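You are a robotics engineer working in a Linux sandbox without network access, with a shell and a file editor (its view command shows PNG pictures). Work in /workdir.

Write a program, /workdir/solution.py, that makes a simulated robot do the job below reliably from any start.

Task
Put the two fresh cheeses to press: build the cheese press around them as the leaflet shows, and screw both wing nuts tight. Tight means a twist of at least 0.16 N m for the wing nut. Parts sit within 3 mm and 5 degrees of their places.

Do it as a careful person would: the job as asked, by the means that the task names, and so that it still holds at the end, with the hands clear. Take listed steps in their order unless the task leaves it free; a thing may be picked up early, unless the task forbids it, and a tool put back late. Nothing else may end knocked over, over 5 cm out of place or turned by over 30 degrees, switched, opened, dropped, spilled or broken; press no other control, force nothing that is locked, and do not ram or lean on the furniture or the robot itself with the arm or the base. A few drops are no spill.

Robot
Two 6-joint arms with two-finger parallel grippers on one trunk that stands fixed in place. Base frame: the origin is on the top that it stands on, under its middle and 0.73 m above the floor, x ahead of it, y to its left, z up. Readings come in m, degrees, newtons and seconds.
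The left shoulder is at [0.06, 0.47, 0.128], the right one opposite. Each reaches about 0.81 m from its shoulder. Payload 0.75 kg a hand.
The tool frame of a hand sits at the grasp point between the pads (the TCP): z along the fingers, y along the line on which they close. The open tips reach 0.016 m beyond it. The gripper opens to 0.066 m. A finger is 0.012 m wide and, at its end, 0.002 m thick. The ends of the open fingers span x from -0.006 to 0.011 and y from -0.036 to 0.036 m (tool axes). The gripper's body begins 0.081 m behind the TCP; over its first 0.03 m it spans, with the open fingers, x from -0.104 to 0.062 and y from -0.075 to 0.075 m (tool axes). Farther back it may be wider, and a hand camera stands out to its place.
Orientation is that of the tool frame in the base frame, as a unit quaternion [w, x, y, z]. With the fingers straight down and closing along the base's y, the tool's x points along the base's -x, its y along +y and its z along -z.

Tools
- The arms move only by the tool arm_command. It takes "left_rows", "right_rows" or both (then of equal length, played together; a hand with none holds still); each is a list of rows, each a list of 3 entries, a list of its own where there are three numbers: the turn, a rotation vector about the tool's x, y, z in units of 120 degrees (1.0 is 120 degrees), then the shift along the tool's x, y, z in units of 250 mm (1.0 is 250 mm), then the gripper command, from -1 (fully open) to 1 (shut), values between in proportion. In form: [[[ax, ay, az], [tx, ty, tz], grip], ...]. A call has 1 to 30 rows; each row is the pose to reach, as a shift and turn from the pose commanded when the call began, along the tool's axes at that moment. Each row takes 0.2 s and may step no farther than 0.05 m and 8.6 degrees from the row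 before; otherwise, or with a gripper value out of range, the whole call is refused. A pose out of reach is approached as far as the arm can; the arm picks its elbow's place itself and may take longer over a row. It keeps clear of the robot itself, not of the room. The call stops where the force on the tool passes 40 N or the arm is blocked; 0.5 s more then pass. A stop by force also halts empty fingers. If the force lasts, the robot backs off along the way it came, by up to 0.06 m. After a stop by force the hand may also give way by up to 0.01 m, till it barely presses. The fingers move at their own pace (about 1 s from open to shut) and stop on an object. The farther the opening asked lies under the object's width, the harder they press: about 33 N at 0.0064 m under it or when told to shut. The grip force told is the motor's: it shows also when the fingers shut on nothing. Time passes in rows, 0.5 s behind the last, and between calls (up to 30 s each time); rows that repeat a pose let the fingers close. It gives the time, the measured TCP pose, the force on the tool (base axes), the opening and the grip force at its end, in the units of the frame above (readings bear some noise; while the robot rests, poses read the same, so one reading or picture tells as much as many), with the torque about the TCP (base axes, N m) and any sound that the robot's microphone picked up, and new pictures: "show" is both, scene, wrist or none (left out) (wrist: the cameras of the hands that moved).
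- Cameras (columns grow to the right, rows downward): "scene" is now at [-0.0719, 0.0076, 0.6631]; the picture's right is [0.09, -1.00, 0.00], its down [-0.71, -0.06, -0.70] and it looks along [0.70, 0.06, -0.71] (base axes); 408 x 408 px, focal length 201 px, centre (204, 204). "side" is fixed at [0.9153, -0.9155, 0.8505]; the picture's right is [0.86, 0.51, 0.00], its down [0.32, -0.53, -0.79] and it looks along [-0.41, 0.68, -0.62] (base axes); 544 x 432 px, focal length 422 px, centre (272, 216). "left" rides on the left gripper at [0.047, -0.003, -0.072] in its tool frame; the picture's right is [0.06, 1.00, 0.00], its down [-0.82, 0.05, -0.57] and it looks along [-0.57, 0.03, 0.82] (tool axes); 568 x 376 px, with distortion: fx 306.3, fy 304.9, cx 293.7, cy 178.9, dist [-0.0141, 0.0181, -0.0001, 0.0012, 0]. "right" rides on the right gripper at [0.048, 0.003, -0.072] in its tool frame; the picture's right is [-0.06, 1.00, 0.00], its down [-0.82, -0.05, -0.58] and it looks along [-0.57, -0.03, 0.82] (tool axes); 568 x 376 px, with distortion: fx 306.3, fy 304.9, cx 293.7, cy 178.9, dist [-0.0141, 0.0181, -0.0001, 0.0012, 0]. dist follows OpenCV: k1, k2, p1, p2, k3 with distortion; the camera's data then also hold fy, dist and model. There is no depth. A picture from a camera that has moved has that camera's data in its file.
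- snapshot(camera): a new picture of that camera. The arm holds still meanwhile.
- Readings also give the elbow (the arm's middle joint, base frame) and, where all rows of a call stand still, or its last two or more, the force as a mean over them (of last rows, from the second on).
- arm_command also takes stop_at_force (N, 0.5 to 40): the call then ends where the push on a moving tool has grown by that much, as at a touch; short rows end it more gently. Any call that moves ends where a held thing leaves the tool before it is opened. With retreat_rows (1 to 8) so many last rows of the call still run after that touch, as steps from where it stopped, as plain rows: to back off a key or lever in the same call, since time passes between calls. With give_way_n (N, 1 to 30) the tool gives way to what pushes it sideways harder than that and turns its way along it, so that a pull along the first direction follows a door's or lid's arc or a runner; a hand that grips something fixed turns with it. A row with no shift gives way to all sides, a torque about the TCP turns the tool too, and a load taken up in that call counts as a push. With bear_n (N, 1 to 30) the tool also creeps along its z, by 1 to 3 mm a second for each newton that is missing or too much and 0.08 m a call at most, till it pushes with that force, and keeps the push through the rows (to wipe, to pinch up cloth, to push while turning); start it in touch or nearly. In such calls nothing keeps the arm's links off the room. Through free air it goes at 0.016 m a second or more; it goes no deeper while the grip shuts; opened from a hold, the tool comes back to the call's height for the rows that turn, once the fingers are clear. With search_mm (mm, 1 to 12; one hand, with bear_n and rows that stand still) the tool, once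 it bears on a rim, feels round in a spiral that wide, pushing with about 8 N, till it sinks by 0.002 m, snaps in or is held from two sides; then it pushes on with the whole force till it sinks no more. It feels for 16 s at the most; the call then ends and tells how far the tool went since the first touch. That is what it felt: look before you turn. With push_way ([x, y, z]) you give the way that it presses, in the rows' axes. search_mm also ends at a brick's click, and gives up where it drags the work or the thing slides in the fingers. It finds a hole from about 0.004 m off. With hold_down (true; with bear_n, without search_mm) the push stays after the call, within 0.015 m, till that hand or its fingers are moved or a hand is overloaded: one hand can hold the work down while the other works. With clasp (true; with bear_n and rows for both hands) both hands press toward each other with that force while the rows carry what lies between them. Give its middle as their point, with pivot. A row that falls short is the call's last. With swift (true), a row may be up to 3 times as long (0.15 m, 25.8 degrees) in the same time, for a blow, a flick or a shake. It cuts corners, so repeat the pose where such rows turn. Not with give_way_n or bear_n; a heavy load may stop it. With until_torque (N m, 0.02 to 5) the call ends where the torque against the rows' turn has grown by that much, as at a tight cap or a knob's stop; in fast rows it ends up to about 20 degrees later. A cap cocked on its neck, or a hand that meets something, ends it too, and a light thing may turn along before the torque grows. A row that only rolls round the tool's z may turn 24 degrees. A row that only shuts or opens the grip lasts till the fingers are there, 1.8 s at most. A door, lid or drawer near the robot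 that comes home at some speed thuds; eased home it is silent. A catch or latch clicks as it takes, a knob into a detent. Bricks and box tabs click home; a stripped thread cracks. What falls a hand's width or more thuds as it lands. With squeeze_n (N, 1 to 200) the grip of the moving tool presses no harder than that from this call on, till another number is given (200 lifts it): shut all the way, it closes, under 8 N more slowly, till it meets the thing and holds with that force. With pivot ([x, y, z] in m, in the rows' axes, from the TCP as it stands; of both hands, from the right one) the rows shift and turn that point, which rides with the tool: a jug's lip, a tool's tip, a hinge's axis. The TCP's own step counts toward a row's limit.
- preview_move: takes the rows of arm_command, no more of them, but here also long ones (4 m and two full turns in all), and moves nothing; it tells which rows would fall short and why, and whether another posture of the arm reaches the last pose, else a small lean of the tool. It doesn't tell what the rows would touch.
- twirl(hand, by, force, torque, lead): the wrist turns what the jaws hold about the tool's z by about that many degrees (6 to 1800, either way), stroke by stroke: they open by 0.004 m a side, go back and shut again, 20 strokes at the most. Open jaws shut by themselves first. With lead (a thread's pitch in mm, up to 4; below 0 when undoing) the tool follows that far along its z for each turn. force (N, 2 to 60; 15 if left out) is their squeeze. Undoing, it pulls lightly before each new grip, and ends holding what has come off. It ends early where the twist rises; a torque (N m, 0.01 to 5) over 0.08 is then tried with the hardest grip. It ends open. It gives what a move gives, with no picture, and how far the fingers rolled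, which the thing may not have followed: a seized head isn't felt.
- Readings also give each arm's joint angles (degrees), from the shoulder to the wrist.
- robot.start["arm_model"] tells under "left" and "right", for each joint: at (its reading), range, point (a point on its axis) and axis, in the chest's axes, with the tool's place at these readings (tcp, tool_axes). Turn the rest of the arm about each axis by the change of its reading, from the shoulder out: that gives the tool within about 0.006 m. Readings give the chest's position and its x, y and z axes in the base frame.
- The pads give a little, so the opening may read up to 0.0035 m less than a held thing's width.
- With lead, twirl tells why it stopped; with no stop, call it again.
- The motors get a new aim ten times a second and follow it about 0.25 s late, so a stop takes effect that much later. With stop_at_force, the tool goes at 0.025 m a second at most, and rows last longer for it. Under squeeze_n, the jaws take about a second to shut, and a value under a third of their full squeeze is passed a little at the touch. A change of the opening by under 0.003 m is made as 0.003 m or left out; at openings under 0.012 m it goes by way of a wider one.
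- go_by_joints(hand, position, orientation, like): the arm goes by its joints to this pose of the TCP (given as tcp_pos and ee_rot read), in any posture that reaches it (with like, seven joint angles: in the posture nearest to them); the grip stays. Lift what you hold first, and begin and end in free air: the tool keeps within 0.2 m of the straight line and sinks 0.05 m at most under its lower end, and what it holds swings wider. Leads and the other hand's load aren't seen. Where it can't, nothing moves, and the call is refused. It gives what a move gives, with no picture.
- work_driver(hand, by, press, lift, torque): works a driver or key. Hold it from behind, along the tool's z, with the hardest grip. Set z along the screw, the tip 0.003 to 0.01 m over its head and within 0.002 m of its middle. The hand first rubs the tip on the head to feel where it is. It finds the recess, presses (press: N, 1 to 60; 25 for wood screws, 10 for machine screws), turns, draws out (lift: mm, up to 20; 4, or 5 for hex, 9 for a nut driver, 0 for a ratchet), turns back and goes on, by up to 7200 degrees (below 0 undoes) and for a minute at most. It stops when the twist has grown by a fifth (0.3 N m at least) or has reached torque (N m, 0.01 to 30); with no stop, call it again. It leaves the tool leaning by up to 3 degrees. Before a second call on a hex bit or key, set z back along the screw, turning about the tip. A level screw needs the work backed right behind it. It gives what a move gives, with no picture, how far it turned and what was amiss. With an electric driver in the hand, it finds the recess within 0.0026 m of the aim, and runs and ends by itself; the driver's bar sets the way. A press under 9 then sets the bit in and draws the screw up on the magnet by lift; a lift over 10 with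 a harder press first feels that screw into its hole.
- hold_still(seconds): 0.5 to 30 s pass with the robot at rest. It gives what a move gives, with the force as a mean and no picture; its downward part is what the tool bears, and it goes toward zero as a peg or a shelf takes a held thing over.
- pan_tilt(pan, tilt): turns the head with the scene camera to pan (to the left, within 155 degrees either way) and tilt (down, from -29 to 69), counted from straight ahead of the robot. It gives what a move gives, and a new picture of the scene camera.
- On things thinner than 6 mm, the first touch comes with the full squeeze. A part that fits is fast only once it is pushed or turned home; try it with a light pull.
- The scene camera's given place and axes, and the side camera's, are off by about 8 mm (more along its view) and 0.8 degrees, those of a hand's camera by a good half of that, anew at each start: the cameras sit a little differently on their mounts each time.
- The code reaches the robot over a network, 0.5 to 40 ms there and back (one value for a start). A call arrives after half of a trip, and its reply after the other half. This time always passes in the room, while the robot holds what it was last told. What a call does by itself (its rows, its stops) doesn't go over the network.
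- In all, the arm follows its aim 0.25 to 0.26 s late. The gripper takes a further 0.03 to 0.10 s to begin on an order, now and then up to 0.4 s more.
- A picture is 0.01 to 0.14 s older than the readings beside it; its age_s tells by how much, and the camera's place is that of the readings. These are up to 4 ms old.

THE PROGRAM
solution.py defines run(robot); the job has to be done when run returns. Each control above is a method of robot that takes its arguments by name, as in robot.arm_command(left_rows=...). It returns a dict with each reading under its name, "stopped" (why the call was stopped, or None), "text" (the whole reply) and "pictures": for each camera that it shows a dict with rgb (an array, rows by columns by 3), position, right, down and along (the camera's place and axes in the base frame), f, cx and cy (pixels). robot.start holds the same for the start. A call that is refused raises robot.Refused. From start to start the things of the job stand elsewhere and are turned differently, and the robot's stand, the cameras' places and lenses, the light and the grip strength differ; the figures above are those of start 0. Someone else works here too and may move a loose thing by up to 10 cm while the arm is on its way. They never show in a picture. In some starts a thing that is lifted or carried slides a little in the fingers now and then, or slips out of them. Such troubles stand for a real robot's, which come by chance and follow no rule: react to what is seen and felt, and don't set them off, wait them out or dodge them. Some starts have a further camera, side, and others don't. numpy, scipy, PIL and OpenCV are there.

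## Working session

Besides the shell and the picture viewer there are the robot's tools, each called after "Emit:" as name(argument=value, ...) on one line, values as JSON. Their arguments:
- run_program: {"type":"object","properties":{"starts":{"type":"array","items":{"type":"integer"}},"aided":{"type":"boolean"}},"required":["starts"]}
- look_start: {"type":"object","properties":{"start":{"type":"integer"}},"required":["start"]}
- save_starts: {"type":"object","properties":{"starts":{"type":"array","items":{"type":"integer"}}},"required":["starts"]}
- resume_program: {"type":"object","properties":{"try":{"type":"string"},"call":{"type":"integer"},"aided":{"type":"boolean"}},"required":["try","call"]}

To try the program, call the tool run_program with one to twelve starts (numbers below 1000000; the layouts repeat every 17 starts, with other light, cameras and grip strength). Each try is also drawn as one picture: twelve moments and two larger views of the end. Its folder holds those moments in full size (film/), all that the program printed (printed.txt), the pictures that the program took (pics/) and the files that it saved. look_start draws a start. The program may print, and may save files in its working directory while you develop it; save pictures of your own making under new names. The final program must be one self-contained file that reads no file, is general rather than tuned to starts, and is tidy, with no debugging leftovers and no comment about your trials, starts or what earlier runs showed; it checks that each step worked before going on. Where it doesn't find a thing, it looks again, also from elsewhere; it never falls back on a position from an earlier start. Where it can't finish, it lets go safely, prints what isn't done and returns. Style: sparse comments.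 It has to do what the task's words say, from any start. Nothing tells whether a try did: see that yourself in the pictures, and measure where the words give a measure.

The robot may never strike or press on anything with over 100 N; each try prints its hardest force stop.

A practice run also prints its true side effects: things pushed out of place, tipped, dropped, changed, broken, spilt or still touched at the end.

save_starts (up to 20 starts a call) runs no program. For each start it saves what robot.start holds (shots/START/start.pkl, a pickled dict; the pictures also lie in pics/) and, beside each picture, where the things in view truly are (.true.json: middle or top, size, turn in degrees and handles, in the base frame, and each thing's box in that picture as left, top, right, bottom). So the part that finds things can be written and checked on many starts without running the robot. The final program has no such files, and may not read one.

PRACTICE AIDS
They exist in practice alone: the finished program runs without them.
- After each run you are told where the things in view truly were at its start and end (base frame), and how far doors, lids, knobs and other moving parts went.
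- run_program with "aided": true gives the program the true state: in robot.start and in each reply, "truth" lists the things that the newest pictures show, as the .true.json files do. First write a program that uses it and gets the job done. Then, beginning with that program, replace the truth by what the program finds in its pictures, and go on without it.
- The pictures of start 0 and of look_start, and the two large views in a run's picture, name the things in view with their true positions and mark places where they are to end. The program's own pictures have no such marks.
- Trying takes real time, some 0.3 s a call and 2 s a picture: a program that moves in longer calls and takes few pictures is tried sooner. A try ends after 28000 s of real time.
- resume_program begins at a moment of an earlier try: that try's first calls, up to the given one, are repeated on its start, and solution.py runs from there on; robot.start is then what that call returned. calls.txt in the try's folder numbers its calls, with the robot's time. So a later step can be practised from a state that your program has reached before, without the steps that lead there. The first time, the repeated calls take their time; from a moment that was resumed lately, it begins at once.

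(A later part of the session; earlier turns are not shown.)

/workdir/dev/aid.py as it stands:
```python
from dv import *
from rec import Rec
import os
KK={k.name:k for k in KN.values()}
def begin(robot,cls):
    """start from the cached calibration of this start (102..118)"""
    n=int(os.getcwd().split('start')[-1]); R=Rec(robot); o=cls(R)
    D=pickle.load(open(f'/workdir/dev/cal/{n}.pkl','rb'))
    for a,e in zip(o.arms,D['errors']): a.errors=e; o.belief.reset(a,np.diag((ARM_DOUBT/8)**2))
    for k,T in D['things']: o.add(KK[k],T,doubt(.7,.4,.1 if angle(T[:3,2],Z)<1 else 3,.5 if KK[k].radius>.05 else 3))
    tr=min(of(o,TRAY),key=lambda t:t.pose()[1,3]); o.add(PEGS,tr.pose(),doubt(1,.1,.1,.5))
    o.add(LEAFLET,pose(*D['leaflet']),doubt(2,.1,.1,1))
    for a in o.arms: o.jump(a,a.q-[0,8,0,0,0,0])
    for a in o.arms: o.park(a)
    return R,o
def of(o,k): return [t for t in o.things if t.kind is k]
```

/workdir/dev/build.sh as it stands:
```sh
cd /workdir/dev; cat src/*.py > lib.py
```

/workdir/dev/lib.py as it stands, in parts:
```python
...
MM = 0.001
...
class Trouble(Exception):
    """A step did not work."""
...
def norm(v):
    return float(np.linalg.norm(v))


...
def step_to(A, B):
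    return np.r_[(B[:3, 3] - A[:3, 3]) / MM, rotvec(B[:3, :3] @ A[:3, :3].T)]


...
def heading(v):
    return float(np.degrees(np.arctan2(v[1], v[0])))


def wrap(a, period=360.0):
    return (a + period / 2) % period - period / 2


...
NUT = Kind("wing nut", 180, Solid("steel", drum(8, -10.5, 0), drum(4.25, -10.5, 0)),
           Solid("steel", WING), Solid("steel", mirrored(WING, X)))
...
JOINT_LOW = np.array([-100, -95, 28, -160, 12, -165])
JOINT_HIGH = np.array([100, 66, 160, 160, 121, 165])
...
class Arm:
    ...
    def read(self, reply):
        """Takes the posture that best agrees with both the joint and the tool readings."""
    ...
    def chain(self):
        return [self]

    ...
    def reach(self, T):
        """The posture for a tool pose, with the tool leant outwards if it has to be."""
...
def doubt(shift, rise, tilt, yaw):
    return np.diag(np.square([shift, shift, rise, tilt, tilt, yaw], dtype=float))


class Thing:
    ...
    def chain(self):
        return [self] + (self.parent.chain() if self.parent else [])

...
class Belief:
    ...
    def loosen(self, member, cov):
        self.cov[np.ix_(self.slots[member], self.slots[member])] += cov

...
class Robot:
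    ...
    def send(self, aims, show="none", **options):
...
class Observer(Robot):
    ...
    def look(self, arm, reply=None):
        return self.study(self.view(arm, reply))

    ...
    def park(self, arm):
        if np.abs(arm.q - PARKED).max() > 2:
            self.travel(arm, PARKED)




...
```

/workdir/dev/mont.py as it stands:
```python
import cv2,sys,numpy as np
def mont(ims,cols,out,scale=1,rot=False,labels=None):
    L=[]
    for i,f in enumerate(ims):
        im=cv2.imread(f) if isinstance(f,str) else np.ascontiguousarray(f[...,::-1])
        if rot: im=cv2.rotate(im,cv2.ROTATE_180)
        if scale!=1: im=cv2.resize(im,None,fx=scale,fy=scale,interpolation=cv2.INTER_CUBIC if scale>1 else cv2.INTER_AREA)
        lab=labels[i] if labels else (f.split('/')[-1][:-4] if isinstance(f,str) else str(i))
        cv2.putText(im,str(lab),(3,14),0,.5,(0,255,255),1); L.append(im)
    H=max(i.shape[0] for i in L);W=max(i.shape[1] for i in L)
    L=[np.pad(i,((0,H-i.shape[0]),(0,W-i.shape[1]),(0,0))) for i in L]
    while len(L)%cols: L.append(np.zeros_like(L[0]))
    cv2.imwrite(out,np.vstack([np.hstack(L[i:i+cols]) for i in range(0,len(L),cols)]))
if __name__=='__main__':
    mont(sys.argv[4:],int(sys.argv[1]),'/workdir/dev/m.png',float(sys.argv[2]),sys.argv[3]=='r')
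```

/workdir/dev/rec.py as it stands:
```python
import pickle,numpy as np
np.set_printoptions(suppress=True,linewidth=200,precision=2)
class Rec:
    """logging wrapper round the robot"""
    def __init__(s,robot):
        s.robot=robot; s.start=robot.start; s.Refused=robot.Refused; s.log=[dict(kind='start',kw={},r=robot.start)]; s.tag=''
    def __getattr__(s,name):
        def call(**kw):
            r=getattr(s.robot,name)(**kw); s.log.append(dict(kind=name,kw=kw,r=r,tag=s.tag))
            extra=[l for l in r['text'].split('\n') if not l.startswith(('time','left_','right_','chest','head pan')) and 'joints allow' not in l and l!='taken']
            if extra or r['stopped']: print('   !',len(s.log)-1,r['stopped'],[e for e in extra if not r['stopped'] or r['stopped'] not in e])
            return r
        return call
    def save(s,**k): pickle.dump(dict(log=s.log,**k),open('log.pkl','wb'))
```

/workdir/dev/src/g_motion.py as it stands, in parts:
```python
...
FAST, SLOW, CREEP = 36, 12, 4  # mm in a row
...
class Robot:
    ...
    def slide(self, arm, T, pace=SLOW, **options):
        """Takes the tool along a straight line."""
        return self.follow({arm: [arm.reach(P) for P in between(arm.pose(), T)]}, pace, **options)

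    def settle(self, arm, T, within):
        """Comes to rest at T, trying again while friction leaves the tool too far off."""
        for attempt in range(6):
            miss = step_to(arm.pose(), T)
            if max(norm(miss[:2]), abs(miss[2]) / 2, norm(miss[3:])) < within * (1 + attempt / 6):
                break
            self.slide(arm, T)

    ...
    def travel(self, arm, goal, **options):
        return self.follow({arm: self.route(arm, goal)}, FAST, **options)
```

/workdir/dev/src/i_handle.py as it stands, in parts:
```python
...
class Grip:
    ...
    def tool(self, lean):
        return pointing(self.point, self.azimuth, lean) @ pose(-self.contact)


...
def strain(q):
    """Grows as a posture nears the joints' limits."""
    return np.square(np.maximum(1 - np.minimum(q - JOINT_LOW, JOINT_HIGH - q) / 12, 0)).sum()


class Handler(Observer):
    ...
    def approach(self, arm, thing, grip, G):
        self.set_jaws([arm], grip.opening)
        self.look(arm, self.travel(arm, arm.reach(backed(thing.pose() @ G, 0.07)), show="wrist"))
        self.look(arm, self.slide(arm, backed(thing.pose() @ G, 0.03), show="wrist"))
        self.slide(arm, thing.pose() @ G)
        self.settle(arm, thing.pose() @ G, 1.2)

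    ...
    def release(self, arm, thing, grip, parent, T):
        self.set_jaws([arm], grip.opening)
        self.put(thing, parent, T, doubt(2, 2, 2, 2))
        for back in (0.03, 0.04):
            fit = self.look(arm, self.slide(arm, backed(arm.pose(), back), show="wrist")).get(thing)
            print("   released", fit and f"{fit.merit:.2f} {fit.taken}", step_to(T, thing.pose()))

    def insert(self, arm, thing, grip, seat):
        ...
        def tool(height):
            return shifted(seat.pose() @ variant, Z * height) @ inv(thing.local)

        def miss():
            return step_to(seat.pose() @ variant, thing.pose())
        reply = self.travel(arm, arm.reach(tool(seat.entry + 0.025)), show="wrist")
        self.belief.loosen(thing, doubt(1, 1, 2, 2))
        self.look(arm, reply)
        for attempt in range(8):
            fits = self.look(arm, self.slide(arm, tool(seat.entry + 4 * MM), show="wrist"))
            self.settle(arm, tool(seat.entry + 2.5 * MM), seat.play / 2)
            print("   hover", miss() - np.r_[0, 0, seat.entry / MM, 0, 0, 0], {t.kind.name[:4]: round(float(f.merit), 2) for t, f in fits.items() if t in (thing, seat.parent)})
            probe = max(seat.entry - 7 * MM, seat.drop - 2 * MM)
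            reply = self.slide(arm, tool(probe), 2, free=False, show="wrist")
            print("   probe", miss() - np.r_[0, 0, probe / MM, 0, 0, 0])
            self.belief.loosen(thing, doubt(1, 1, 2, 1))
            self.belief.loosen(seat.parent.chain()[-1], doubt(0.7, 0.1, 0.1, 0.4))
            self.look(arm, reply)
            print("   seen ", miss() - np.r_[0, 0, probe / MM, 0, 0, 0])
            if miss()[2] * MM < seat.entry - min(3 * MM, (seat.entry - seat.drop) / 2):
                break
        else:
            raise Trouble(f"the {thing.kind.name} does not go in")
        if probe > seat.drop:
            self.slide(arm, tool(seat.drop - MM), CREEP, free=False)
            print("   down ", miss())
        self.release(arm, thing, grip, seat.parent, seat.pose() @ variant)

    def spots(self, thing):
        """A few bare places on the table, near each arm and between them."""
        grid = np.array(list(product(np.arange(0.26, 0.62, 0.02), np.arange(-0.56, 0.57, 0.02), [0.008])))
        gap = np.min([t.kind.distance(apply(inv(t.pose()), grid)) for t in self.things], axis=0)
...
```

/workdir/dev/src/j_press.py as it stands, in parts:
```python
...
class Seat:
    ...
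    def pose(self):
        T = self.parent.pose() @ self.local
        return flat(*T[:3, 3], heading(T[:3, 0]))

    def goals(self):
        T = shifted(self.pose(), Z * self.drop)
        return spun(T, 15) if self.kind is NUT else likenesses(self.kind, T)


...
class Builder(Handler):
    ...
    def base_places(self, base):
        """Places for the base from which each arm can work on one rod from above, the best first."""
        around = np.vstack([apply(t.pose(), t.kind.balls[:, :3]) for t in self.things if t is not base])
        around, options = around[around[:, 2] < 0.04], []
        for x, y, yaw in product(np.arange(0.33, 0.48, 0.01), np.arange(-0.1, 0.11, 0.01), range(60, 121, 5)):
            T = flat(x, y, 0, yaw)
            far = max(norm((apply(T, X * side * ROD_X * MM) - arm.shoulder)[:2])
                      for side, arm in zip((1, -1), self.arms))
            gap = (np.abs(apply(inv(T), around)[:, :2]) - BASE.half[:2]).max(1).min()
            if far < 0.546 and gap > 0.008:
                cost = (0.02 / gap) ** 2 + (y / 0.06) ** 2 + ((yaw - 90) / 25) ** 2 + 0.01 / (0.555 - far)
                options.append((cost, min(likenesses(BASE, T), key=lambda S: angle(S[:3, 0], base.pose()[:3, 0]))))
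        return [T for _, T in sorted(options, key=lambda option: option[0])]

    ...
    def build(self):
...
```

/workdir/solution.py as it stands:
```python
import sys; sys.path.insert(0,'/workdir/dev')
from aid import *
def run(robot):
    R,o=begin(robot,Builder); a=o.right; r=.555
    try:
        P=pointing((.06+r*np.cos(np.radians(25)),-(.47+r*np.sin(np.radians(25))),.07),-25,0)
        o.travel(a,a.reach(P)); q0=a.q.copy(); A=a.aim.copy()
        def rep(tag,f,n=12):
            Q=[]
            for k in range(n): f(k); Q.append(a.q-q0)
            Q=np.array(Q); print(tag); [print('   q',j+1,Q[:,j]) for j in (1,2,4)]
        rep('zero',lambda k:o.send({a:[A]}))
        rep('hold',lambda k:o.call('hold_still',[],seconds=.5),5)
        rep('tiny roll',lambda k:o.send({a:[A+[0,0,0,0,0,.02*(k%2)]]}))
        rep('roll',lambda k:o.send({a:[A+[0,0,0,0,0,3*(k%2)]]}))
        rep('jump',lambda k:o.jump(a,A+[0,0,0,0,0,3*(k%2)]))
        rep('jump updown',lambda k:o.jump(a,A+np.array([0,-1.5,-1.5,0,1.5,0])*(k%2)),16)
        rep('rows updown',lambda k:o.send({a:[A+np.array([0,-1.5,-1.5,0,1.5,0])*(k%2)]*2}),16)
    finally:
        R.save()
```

Emit:
run_program(starts=[106], aided=true)

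```text
start 106: the program ran to its end; ended at 80 s after 90 calls; force stops 0; side effects: none; picture: runs/024_start106/film.png
truly, at the start (base frame, m): cheese press base middle [0.431, -0.056, 0.08], turned 114.0 degrees; whey pan middle [0.451, -0.408, 0.019], turned -173.0 degrees; press bar middle [0.49, -0.277, 0.019], turned -173.0 degrees; cheese hoop middle [0.641, 0.12, 0.032], turned -159.0 degrees; fresh cheese middle [0.548, 0.187, 0.025], turned -144.0 degrees; cheese follower middle [0.427, 0.2, 0.028], turned 90.0 degrees; press spring middle [0.63, -0.431, 0.025], turned 97.0 degrees; spring collar middle [0.624, -0.381, 0.015], turned 97.0 degrees; cheese hoop middle [0.681, 0.357, 0.03], turned 114.0 degrees; fresh cheese middle [0.533, 0.365, 0.025], turned -134.0 degrees; cheese follower middle [0.474, 0.276, 0.028], turned 154.0 degrees; press spring middle [0.53, -0.496, 0.009], turned 10.0 degrees; spring collar middle [0.572, -0.388, 0.015], turned 97.0 degrees; wing nut middle [0.592, -0.482, 0.008], turned 58.0 degrees; wing nut middle [0.566, -0.336, 0.021], turned 97.0 degrees; leaflet middle [0.183, 0.002, 0.133], turned 97.0 degrees
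truly, at the end (base frame, m): cheese press base middle [0.431, -0.056, 0.08], turned 114.0 degrees; whey pan middle [0.451, -0.408, 0.019], turned -173.0 degrees; press bar middle [0.49, -0.277, 0.019], turned -173.0 degrees; cheese hoop middle [0.641, 0.12, 0.032], turned -159.0 degrees; fresh cheese middle [0.548, 0.187, 0.025], turned -144.0 degrees; cheese follower middle [0.427, 0.2, 0.028], turned 90.0 degrees; press spring middle [0.63, -0.431, 0.025], turned 97.0 degrees; spring collar middle [0.624, -0.381, 0.015], turned 97.0 degrees; cheese hoop middle [0.681, 0.357, 0.03], turned 114.0 degrees; fresh cheese middle [0.533, 0.365, 0.025], turned -134.0 degrees; cheese follower middle [0.474, 0.276, 0.028], turned 154.0 degrees; press spring middle [0.53, -0.496, 0.009], turned 10.0 degrees; spring collar middle [0.572, -0.388, 0.015], turned 97.0 degrees; wing nut middle [0.592, -0.482, 0.008], turned 58.0 degrees; wing nut middle [0.566, -0.336, 0.021], turned 97.0 degrees; press bar board middle [0.5, -0.356, 0.009], turned 97.0 degrees
zero
   q 2 [0.03 0.03 0.04 0.04 0.03 0.03 0.03 0.03 0.04 0.04 0.04 0.04]
   q 3 [-0.07 -0.07 -0.08 -0.08 -0.08 -0.08 -0.08 -0.08 -0.09 -0.1  -0.1  -0.1 ]
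   q 5 [-0.02 -0.02 -0.02 -0.02 -0.02 -0.02 -0.02 -0.02 -0.03 -0.04 -0.04 -0.04]
hold
   q 2 [0.03 0.02 0.01 0.02 0.02]
   q 3 [-0.07 -0.07 -0.06 -0.08 -0.08]
   q 5 [-0.08 -0.08 -0.1  -0.11 -0.11]
tiny roll
   q 2 [0.02 0.02 0.02 0.02 0.02 0.01 0.01 0.03 0.03 0.03 0.03 0.02]
   q 3 [-0.08 -0.08 -0.08 -0.08 -0.08 -0.07 -0.07 -0.13 -0.14 -0.14 -0.14 -0.14]
   q 5 [-0.11 -0.11 -0.11 -0.11 -0.11 -0.11 -0.11 -0.07 -0.08 -0.08 -0.07 -0.07]
roll
   q 2 [0.03 0.04 0.03 0.04 0.04 0.03 0.02 0.01 0.03 0.02 0.03 0.04]
   q 3 [-0.06 -0.07 -0.07 -0.06 -0.05 -0.03 -0.04 -0.26 -0.55 -0.54 -0.57 -0.58]
   q 5 [-0.28 -0.19 -0.21 -0.18 -0.28 -0.24  0.04  0.22  0.43  0.41  0.39  0.09]
jump
   q 2 [0.05 0.06 0.07 0.07 0.08 0.05 0.04 0.05 0.05 0.05 0.05 0.06]
   q 3 [-0.33 -0.36 -0.35 -0.33 -0.34 -0.29 -0.26 -0.26 -0.25 -0.25 -0.25 -0.25]
   q 5 [ 0.22  0.1   0.1   0.08  0.1   0.07  0.01  0.01 -0.02 -0.01 -0.02 -0.02]
jump updown
   q 2 [ 0.06 -0.16 -0.14 -0.25 -0.22 -0.27 -0.23 -0.35 -0.32 -0.38 -0.33 -0.41 -0.35 -0.39 -0.46 -0.54]
   q 3 [-0.25 -1.37 -0.24 -1.25  0.03 -1.45 -0.11 -1.06 -0.24 -1.39 -0.54 -1.09 -0.43 -1.49 -0.74 -1.48]
   q 5 [-0.02  1.63 -0.28  1.52 -0.39  1.81 -0.24  1.53 -0.3   1.69  0.01  1.47 -0.08  1.76  0.11  1.77]
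rows updown
   q 2 [-0.42 -0.49 -0.24 -0.27 -0.14 -0.19 -0.13 -0.2  -0.16 -0.3  -0.27 -0.69 -0.58 -0.68 -0.65 -0.78]
   q 3 [-0.56 -1.73 -0.99 -1.87 -1.15 -2.28 -0.35 -1.85 -0.84 -1.49 -0.24 -0.58 -0.15 -0.58 -0.04 -0.46]
   q 5 [-0.04  1.81 -0.02  1.6   0.3   2.21 -0.22  1.75  0.02  1.5  -0.3   1.09 -0.09  1.19  0.03  1.13]
```

```bash
cd /workdir; python3 - <<'E'
s=open('solution.py').read()
a=s.index("        def rep("); b=s.index("    finally")
s=s[:a]+'''        for j,unit_,name in ((0,.103,'mm'),(5,1,'deg')):
          for d in (.03,.06,.12,.25,.5,1,2):
            Q=[a.q]
            for k in range(10):
                A=a.aim; o.send({a:[A+np.eye(6)[j]*d*unit_*(i+1)*(1 if k%2 else -1) for i in range(8)]}); Q.append(a.q)
            D=np.diff(Q,axis=0); print(name,d,'rms',np.sqrt((D**2).mean(0)),'q5',D[:,4])
'''+s[b:]
open('solution.py','w').write(s)
E
```

```text
(no output)
```

Emit:
run_program(starts=[106], aided=true)

```text
start 106: the program ran to its end; ended at 311 s after 145 calls; force stops 0; side effects: none; picture: runs/025_start106/film.png
truly, at the start (base frame, m): cheese press base middle [0.431, -0.056, 0.08], turned 114.0 degrees; whey pan middle [0.451, -0.408, 0.019], turned -173.0 degrees; press bar middle [0.49, -0.277, 0.019], turned -173.0 degrees; cheese hoop middle [0.641, 0.12, 0.032], turned -159.0 degrees; fresh cheese middle [0.548, 0.187, 0.025], turned -144.0 degrees; cheese follower middle [0.427, 0.2, 0.028], turned 90.0 degrees; press spring middle [0.63, -0.431, 0.025], turned 97.0 degrees; spring collar middle [0.624, -0.381, 0.015], turned 97.0 degrees; cheese hoop middle [0.681, 0.357, 0.03], turned 114.0 degrees; fresh cheese middle [0.533, 0.365, 0.025], turned -134.0 degrees; cheese follower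 middle [0.474, 0.276, 0.028], turned 154.0 degrees; press spring middle [0.53, -0.496, 0.009], turned 10.0 degrees; spring collar middle [0.572, -0.388, 0.015], turned 97.0 degrees; wing nut middle [0.592, -0.482, 0.008], turned 58.0 degrees; wing nut middle [0.566, -0.336, 0.021], turned 97.0 degrees; leaflet middle [0.183, 0.002, 0.133], turned 97.0 degrees
truly, at the end (base frame, m): cheese press base middle [0.431, -0.056, 0.08], turned 114.0 degrees; whey pan middle [0.451, -0.408, 0.019], turned -173.0 degrees; press bar middle [0.49, -0.277, 0.019], turned -173.0 degrees; cheese hoop middle [0.641, 0.12, 0.032], turned -159.0 degrees; fresh cheese middle [0.548, 0.187, 0.025], turned -144.0 degrees; cheese follower middle [0.427, 0.2, 0.028], turned 90.0 degrees; press spring middle [0.63, -0.431, 0.025], turned 97.0 degrees; spring collar middle [0.624, -0.381, 0.015], turned 97.0 degrees; cheese hoop middle [0.681, 0.357, 0.03], turned 114.0 degrees; fresh cheese middle [0.533, 0.365, 0.025], turned -134.0 degrees; cheese follower middle [0.474, 0.276, 0.028], turned 154.0 degrees; press spring middle [0.53, -0.496, 0.009], turned 10.0 degrees; spring collar middle [0.572, -0.388, 0.015], turned 97.0 degrees; wing nut middle [0.592, -0.482, 0.008], turned 58.0 degrees; wing nut middle [0.566, -0.336, 0.021], turned 97.0 degrees; press bar board middle [0.5, -0.356, 0.009], turned 97.0 degrees
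mm 0.03 rms [0.01 0.02 0.03 0.01 0.09 0.02] q5 [-0.16  0.1  -0.01  0.02 -0.   -0.   -0.03  0.2  -0.07  0.06]
mm 0.06 rms [0.01 0.02 0.11 0.03 0.19 0.02] q5 [ 0.03  0.11 -0.49 -0.27 -0.02  0.16 -0.08 -0.12 -0.    0.01]
mm 0.12 rms [0.02 0.03 0.13 0.01 0.19 0.01] q5 [-0.04 -0.09  0.17 -0.33  0.28  0.   -0.09  0.    0.28 -0.18]
mm 0.25 rms [0.01 0.01 0.04 0.02 0.16 0.03] q5 [ 0.01  0.06  0.11 -0.09 -0.11  0.01  0.11 -0.32  0.31 -0.01]
mm 0.5 rms [0.04 0.02 0.11 0.03 0.2  0.05] q5 [ 0.32 -0.03 -0.32 -0.25  0.11  0.26  0.01 -0.17  0.1  -0.11]
mm 1 rms [0.24 0.03 0.17 0.1  0.22 0.1 ] q5 [ 0.32 -0.22  0.01  0.32 -0.44  0.21 -0.08  0.06  0.05 -0.05]
mm 2 rms [1.08 0.02 0.31 0.07 0.37 0.17] q5 [-0.05  0.18  0.2  -0.59  0.47 -0.32  0.01 -0.2   0.73 -0.2 ]
deg 0.03 rms [0.02 0.01 0.02 0.01 0.1  0.02] q5 [-0.11 -0.18  0.19 -0.1  -0.03  0.11 -0.03  0.03 -0.04 -0.06]
deg 0.06 rms [0.01 0.02 0.06 0.05 0.17 0.19] q5 [-0.02  0.15 -0.25 -0.16 -0.    0.01  0.31  0.07 -0.19  0.21]
deg 0.12 rms [0.02 0.02 0.37 0.08 0.5  0.32] q5 [-0.31  0.73 -0.87  0.29  0.    0.53 -0.86  0.1  -0.05  0.22]
deg 0.25 rms [0.02 0.03 0.31 0.15 0.31 1.33] q5 [-0.01  0.43 -0.27 -0.22  0.52  0.13 -0.52 -0.08  0.3  -0.03]
deg 0.5 rms [0.01 0.02 0.14 0.12 0.14 3.38] q5 [ 0.05 -0.09 -0.21  0.19  0.08 -0.04  0.17 -0.14  0.11 -0.15]
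deg 1 rms [0.01 0.02 0.15 0.09 0.28 7.34] q5 [-0.37  0.58  0.04 -0.35 -0.16 -0.06  0.33 -0.18  0.22  0.01]
deg 2 rms [ 0.01  0.03  0.15  0.06  0.29 15.23] q5 [-0.47  0.37 -0.38 -0.01  0.29  0.11 -0.19  0.1  -0.01 -0.4 ]
```

```bash
cd /workdir/dev; python3 - <<'E'
p='src/i_handle.py'; s=open(p).read()
s=s.replace('''    """Grows as a posture nears the joints' limits."""
    return np.square(np.maximum(1 - np.minimum(q - JOINT_LOW, JOINT_HIGH - q) / 12, 0)).sum()''','''    """Grows as a posture nears the joints' limits, and as the arm straightens and so gets shaky."""
    limits = np.maximum(1 - np.minimum(q - JOINT_LOW, JOINT_HIGH - q) / 12, 0)
    return limits @ limits + (max(80 - q[2], 0) / 33) ** 2''')
a=s.index("        def miss():"); b=s.index("        self.release(arm, thing, grip, seat.parent")
s=s[:a]+'''        def miss():
            return step_to(seat.pose() @ variant, thing.pose())
        reply = self.travel(arm, arm.reach(tool(seat.entry + 0.025)), show="wrist")
        self.belief.loosen(thing, doubt(1, 1, 2, 2))
        self.look(arm, reply)
        inside = max(seat.entry - 3 * MM, min(seat.entry / 2, 1.6 * MM))
        for attempt in range(12):
            fits = self.look(arm, self.slide(arm, tool(seat.entry + 6 * MM), show="wrist"))
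            self.settle(arm, tool(seat.entry + 3.5 * MM), seat.play / 2, 2)
            print("   hover", (miss() - np.r_[0, 0, seat.entry / MM, 0, 0, 0]).round(1), {t.kind.name[:4]: round(float(f.merit), 2) for t, f in fits.items() if t in (thing, seat.parent)}, arm.q[2].round())
            for push in (0, 2 * MM):
                self.slide(arm, tool(inside - 2 * MM - push), 2, free=False)
                if seat.misfit(thing)[1] < inside - 0.5 * MM:
                    break
            before = miss()
            self.belief.loosen(thing, doubt(1, 1, 2, 1))
            self.belief.loosen(seat.parent.chain()[-1], doubt(0.7, 0.1, 0.1, 0.4))
            self.look(arm)
            aside, height = seat.misfit(thing)
            print("     probe", push, (before[:3] - [0, 0, seat.entry / MM]).round(1), "seen", (miss() - np.r_[0, 0, seat.entry / MM, 0, 0, 0]).round(1), "%.1f %.1f" % (aside / MM, (height - inside) / MM))
            if height < inside and aside < seat.play * MM + 1.2 * MM:
                break
        else:
            raise Trouble(f"the {thing.kind.name} does not go in")
        if inside - seat.drop > 3 * MM:
            self.slide(arm, tool(seat.drop), CREEP, free=False)
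            print("   down ", miss())
'''+s[b:]
open(p,'w').write(s)
p='src/j_press.py'; s=open(p).read()
s=s.replace('''    def goals(self):''','''    def misfit(self, thing):
        """How far the part is beside this seat, and how far the highest bit of its foot is above it."""
        T, goal = thing.pose(), self.pose()
        aside = norm((T - goal)[:2, 3])
        if self.kind.radius > 0.05:
            aside += abs(np.radians(wrap(heading(T[:3, 0]) - heading(goal[:3, 0]), 180))) * self.kind.half[0] / 2
        foot = self.kind.half[:2] if self.kind is not NUT else np.full(2, 4 * MM)
        return aside, (T - goal)[2, 3] + norm(T[2, :2] * foot)

    def goals(self):''')
s=s.replace("0.01 / (0.555 - far)","0.02 / (0.555 - far)")
open(p,'w').write(s)
p='src/g_motion.py'; s=open(p).read()
s=s.replace('''    def settle(self, arm, T, within):
        """Comes to rest at T, trying again while friction leaves the tool too far off."""
        for attempt in range(6):
            miss = step_to(arm.pose(), T)
            if max(norm(miss[:2]), abs(miss[2]) / 2, norm(miss[3:])) < within * (1 + attempt / 6):''','''    def settle(self, arm, T, aside, up):
        """Comes to rest within some mm of T, trying again while friction leaves the tool too far off."""
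        for attempt in range(8):
            miss = step_to(arm.pose(), T)
            if max(norm(miss[:2]) / aside, abs(miss[2]) / up, norm(miss[3:]) / aside) < 1 + attempt / 6:''')
open(p,'w').write(s)
E
sed -i 's/self.settle(arm, thing.pose() @ G, 1.2)/self.settle(arm, thing.pose() @ G, 1.2, 1)/' src/i_handle.py; bash build.sh
cat > ../solution.py <<'E'
import sys; sys.path.insert(0,'/workdir/dev')
from aid import *
def run(robot):
    R,o=begin(robot,Builder)
    try:
        o.build()
        for a in o.arms: o.park(a)
    except Trouble as t:
        print('TROUBLE',t)
    finally:
        R.save()
E
```

```text
(no output)
```

Emit:
run_program(starts=[106], aided=true)

```text
start 106: the program ran to its end; ended at 323 s after 167 calls; force stops 0; side effects: cp hoop is still touched; cp base is still touched; picture: runs/026_start106/film.png
truly, at the start (base frame, m): cheese press base middle [0.431, -0.056, 0.08], turned 114.0 degrees; whey pan middle [0.451, -0.408, 0.019], turned -173.0 degrees; press bar middle [0.49, -0.277, 0.019], turned -173.0 degrees; cheese hoop middle [0.641, 0.12, 0.032], turned -159.0 degrees; fresh cheese middle [0.548, 0.187, 0.025], turned -144.0 degrees; cheese follower middle [0.427, 0.2, 0.028], turned 90.0 degrees; press spring middle [0.63, -0.431, 0.025], turned 97.0 degrees; spring collar middle [0.624, -0.381, 0.015], turned 97.0 degrees; cheese hoop middle [0.681, 0.357, 0.03], turned 114.0 degrees; fresh cheese middle [0.533, 0.365, 0.025], turned -134.0 degrees; cheese follower middle [0.474, 0.276, 0.028], turned 154.0 degrees; press spring middle [0.53, -0.496, 0.009], turned 10.0 degrees; spring collar middle [0.572, -0.388, 0.015], turned 97.0 degrees; wing nut middle [0.592, -0.482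, 0.008], turned 58.0 degrees; wing nut middle [0.566, -0.336, 0.021], turned 97.0 degrees; leaflet middle [0.183, 0.002, 0.133], turned 97.0 degrees
truly, at the end (base frame, m): cheese press base middle [0.384, -0.023, 0.08], turned 94.0 degrees; whey pan middle [0.384, -0.022, 0.027], turned -86.0 degrees; press bar middle [0.49, -0.277, 0.019], turned -173.0 degrees; cheese hoop middle [0.386, -0.062, 0.046], turned -150.0 degrees; fresh cheese middle [0.548, 0.187, 0.025], turned -144.0 degrees; cheese follower middle [0.427, 0.2, 0.028], turned 90.0 degrees; press spring middle [0.63, -0.431, 0.025], turned 97.0 degrees; spring collar middle [0.624, -0.381, 0.015], turned 97.0 degrees; cheese hoop middle [0.38, 0.012, 0.05], turned 110.0 degrees; fresh cheese middle [0.533, 0.365, 0.025], turned -134.0 degrees; cheese follower middle [0.474, 0.276, 0.028], turned 154.0 degrees; press spring middle [0.53, -0.496, 0.009], turned 10.0 degrees; spring collar middle [0.572, -0.388, 0.015], turned 97.0 degrees; wing nut middle [0.592, -0.482, 0.008], turned 58.0 degrees; wing nut middle [0.566, -0.336, 0.021], turned 97.0 degrees; leaflet middle [0.183, 0.002, 0.133], turned 97.0 degrees
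   probe 0.002 [ 0.1 -1.8 -2.4] seen [ 0.8 -2.1 -2.  -0.4 -0.2  0.2] 2.2 0.6
   hover [ 0.1  0.1  4.2 -0.3 -0.3 -0.1] {'whey': 0.53, 'hoop': 0.81} 83.0
     probe 0.002 [ 0.2 -1.2 -2.3] seen [ 0.2 -1.4 -1.9 -0.6 -1.1 -0.1] 1.4 1.1
   hover [ 0.9 -0.4  5.  -0.5 -0.1  0.1] {'whey': 0.5, 'hoop': 0.82} 82.0
     probe 0 [ 0.7  1.1 -3.5] seen [ 1.1  0.6 -3.2 -0.9 -1.2  0.3] 1.2 -0.1
   released 0.80 True [ 3.09  0.73 -1.42  0.03 -0.15  0.03]
   released 0.87 True [ 2.9   0.61 -1.17 -0.07 -0.3  -0.21]
hoop 67
   direct 3.404171539827912 ('left', 40) 16 9
   picked hoop w 59.7 m 0.77 [ 0.35  0.28  0.25 -0.39 -2.31  0.33]
   hover [-0.4  0.1  2.1  0.   0.1 -0.1] {'whey': 0.36, 'hoop': 0.77} 79.0
     probe 0.002 [ 1.5 -3.   1.5] seen [ 1.8 -2.8  1.5 -0.3 -0.5  0.3] 3.4 4.2
   hover [-0.9 -0.4  3.   0.   0.  -0. ] {'whey': 0.31, 'hoop': 0.77} 80.0
     probe 0.002 [ 2.  -3.   0.4] seen [ 1.8 -2.9  1.   0.5 -0.5  0.1] 3.4 3.7
   hover [-0.5  0.2  3.8 -0.2  0.   0.3] {'whey': 0.26, 'hoop': 0.78} 82.0
     probe 0.002 [ 2.  -3.3  0.6] seen [ 1.9 -3.2  1.   0.1 -0.6 -0.2] 3.8 3.7
   hover [ 0.6 -0.7  4.  -0.1 -0.2 -0.2] {'whey': 0.29, 'hoop': 0.78} 83.0
     probe 0.002 [ 1.7 -1.7  0.6] seen [ 1.1 -1.7  1.   0.1 -0.6 -0. ] 2.0 3.7
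   hover [-1.1 -0.1  3.7  0.1  0.2  0. ] {'whey': 0.33, 'hoop': 0.79} 83.0
     probe 0.002 [ 1.8 -2.9  1.2] seen [ 1.3 -3.2  1.4 -0.4 -0.5 -0.2] 3.4 4.1
   hover [-1.2 -1.   3.9 -0.2  0.2 -0. ] {'whey': 0.32, 'hoop': 0.78} 84.0
     probe 0.002 [ 1.9 -2.9  1. ] seen [ 1.6 -2.9  1.3 -0.3 -0.4 -0.7] 3.3 3.9
   hover [-1.5 -0.1  3.3  0.3  0.3 -0.3] {'whey': 0.33, 'hoop': 0.74} 85.0
     probe 0.002 [ 2.2 -2.6  1. ] seen [ 1.7 -3.1  1.3 -0.1 -0.5 -0.2] 3.5 3.9
   hover [-1.  -0.9  4.  -0.1  0.  -0.1] {'whey': 0.28, 'hoop': 0.74} 86.0
     probe 0.002 [ 1.9 -3.   1. ] seen [ 1.7 -3.5  1.3 -0.4 -0.4 -0.1] 3.8 4.0
   hover [-0.2 -1.1  3.6 -0.  -0.  -0.2] {'whey': 0.26, 'hoop': 0.73} 86.0
     probe 0.002 [ 2.3 -3.1  0.6] seen [ 5.1 -4.1  0.8  0.  -0.5 -2.3] 6.5 3.4
   hover [-0.1 -0.4  3.3  0.1  0.  -0.1] {'whey': 0.61, 'hoop': 0.72} 87.0
     probe 0.002 [ 1.2 -1.6  0.4] seen [-0.2 -1.9  0.6 -0.5 -1.6  1.1] 1.9 3.9
   hover [-0.8 -1.2  4.2 -0.4  0.1  0.1] {'whey': 0.4, 'hoop': 0.75} 87.0
     probe 0.002 [ 1.1 -2.2  0.5] seen [ 0.2 -3.8  0.7 -0.1 -0.4 -0. ] 3.9 3.3
   hover [-0.4 -0.7  3.6 -0.1 -0.1 -0.1] {'whey': 0.4, 'hoop': 0.71} 88.0
     probe 0.002 [ 1.6 -2.3  0.7] seen [ 1.4 -3.1  1.1 -0.5 -0.6 -1.3] 3.4 3.9
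TROUBLE the hoop does not go in
```

```bash
cd /workdir/runs/026_start106; head -28 printed.txt | cut -c1-170; cd pics; L=($(ls *left.png)); python3 /workdir/dev/mont.py 3 1 n ${L[8]} ${L[9]} ${L[20]} ${L[-26]} ${L[-23]} ${L[-1]}
```

```text
goal [ 0.38 -0.03] 95.0
   rod left 1.4183209897988553 20.00000000031485
   rod right 1.2893671479264872 20.00000000031485
   widths [0.0076, 0.0076]
   rods [array([-0.91, -0.81,  0.41]), array([ 1.47, -1.84,  0.14])]
   base [ 1.69 -2.24  0.17 -0.02 -0.1   0.68]
whey pan 20
   direct 1.6233810564516173 ('right', 10) 15 15
   picked whey pan w 2.3 m 0.74 [-1.34 -0.27  0.54  0.68 -0.19 -0.21]
   hover [0.1 0.2 5.6 0.1 0.  0.1] {'pres': 0.0, 'whey': 0.72} 79.0
     probe 0.002 [-0.4  2.3 -4.5] seen [ 1.1  1.5 -4.6  0.7 -0.9 -0. ] 1.8 -1.0
   released 0.63 True [-1.95 -0.39  1.99 -2.51  0.41 -1.99]
   released 0.66 True [-1.75 -0.4   2.29 -2.72  0.46 -1.94]
hoop 39
   direct 3.5049079501057956 ('left', 50) 13 16
   picked hoop w 59.7 m 0.75 [ 0.24 -0.03  0.67  0.08 -0.16 -0.09]
   hover [-0.8 -0.6  3.7 -0.1  0.5  0.2] {'whey': 0.5, 'hoop': 0.8} 82.0
     probe 0.002 [ 0.1 -1.8 -2.4] seen [ 0.8 -2.1 -2.  -0.4 -0.2  0.2] 2.2 0.6
   hover [ 0.1  0.1  4.2 -0.3 -0.3 -0.1] {'whey': 0.53, 'hoop': 0.81} 83.0
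     probe 0.002 [ 0.2 -1.2 -2.3] seen [ 0.2 -1.4 -1.9 -0.6 -1.1 -0.1] 1.4 1.1
   hover [ 0.9 -0.4  5.  -0.5 -0.1  0.1] {'whey': 0.5, 'hoop': 0.82} 82.0
     probe 0 [ 0.7  1.1 -3.5] seen [ 1.1  0.6 -3.2 -0.9 -1.2  0.3] 1.2 -0.1
   released 0.80 True [ 3.09  0.73 -1.42  0.03 -0.15  0.03]
   released 0.87 True [ 2.9   0.61 -1.17 -0.07 -0.3  -0.21]
hoop 67
   direct 3.404171539827912 ('left', 40) 16 9
   picked hoop w 59.7 m 0.77 [ 0.35  0.28  0.25 -0.39 -2.31  0.33]
   hover [-0.4  0.1  2.1  0.   0.1 -0.1] {'whey': 0.36, 'hoop': 0.77} 79.0
```

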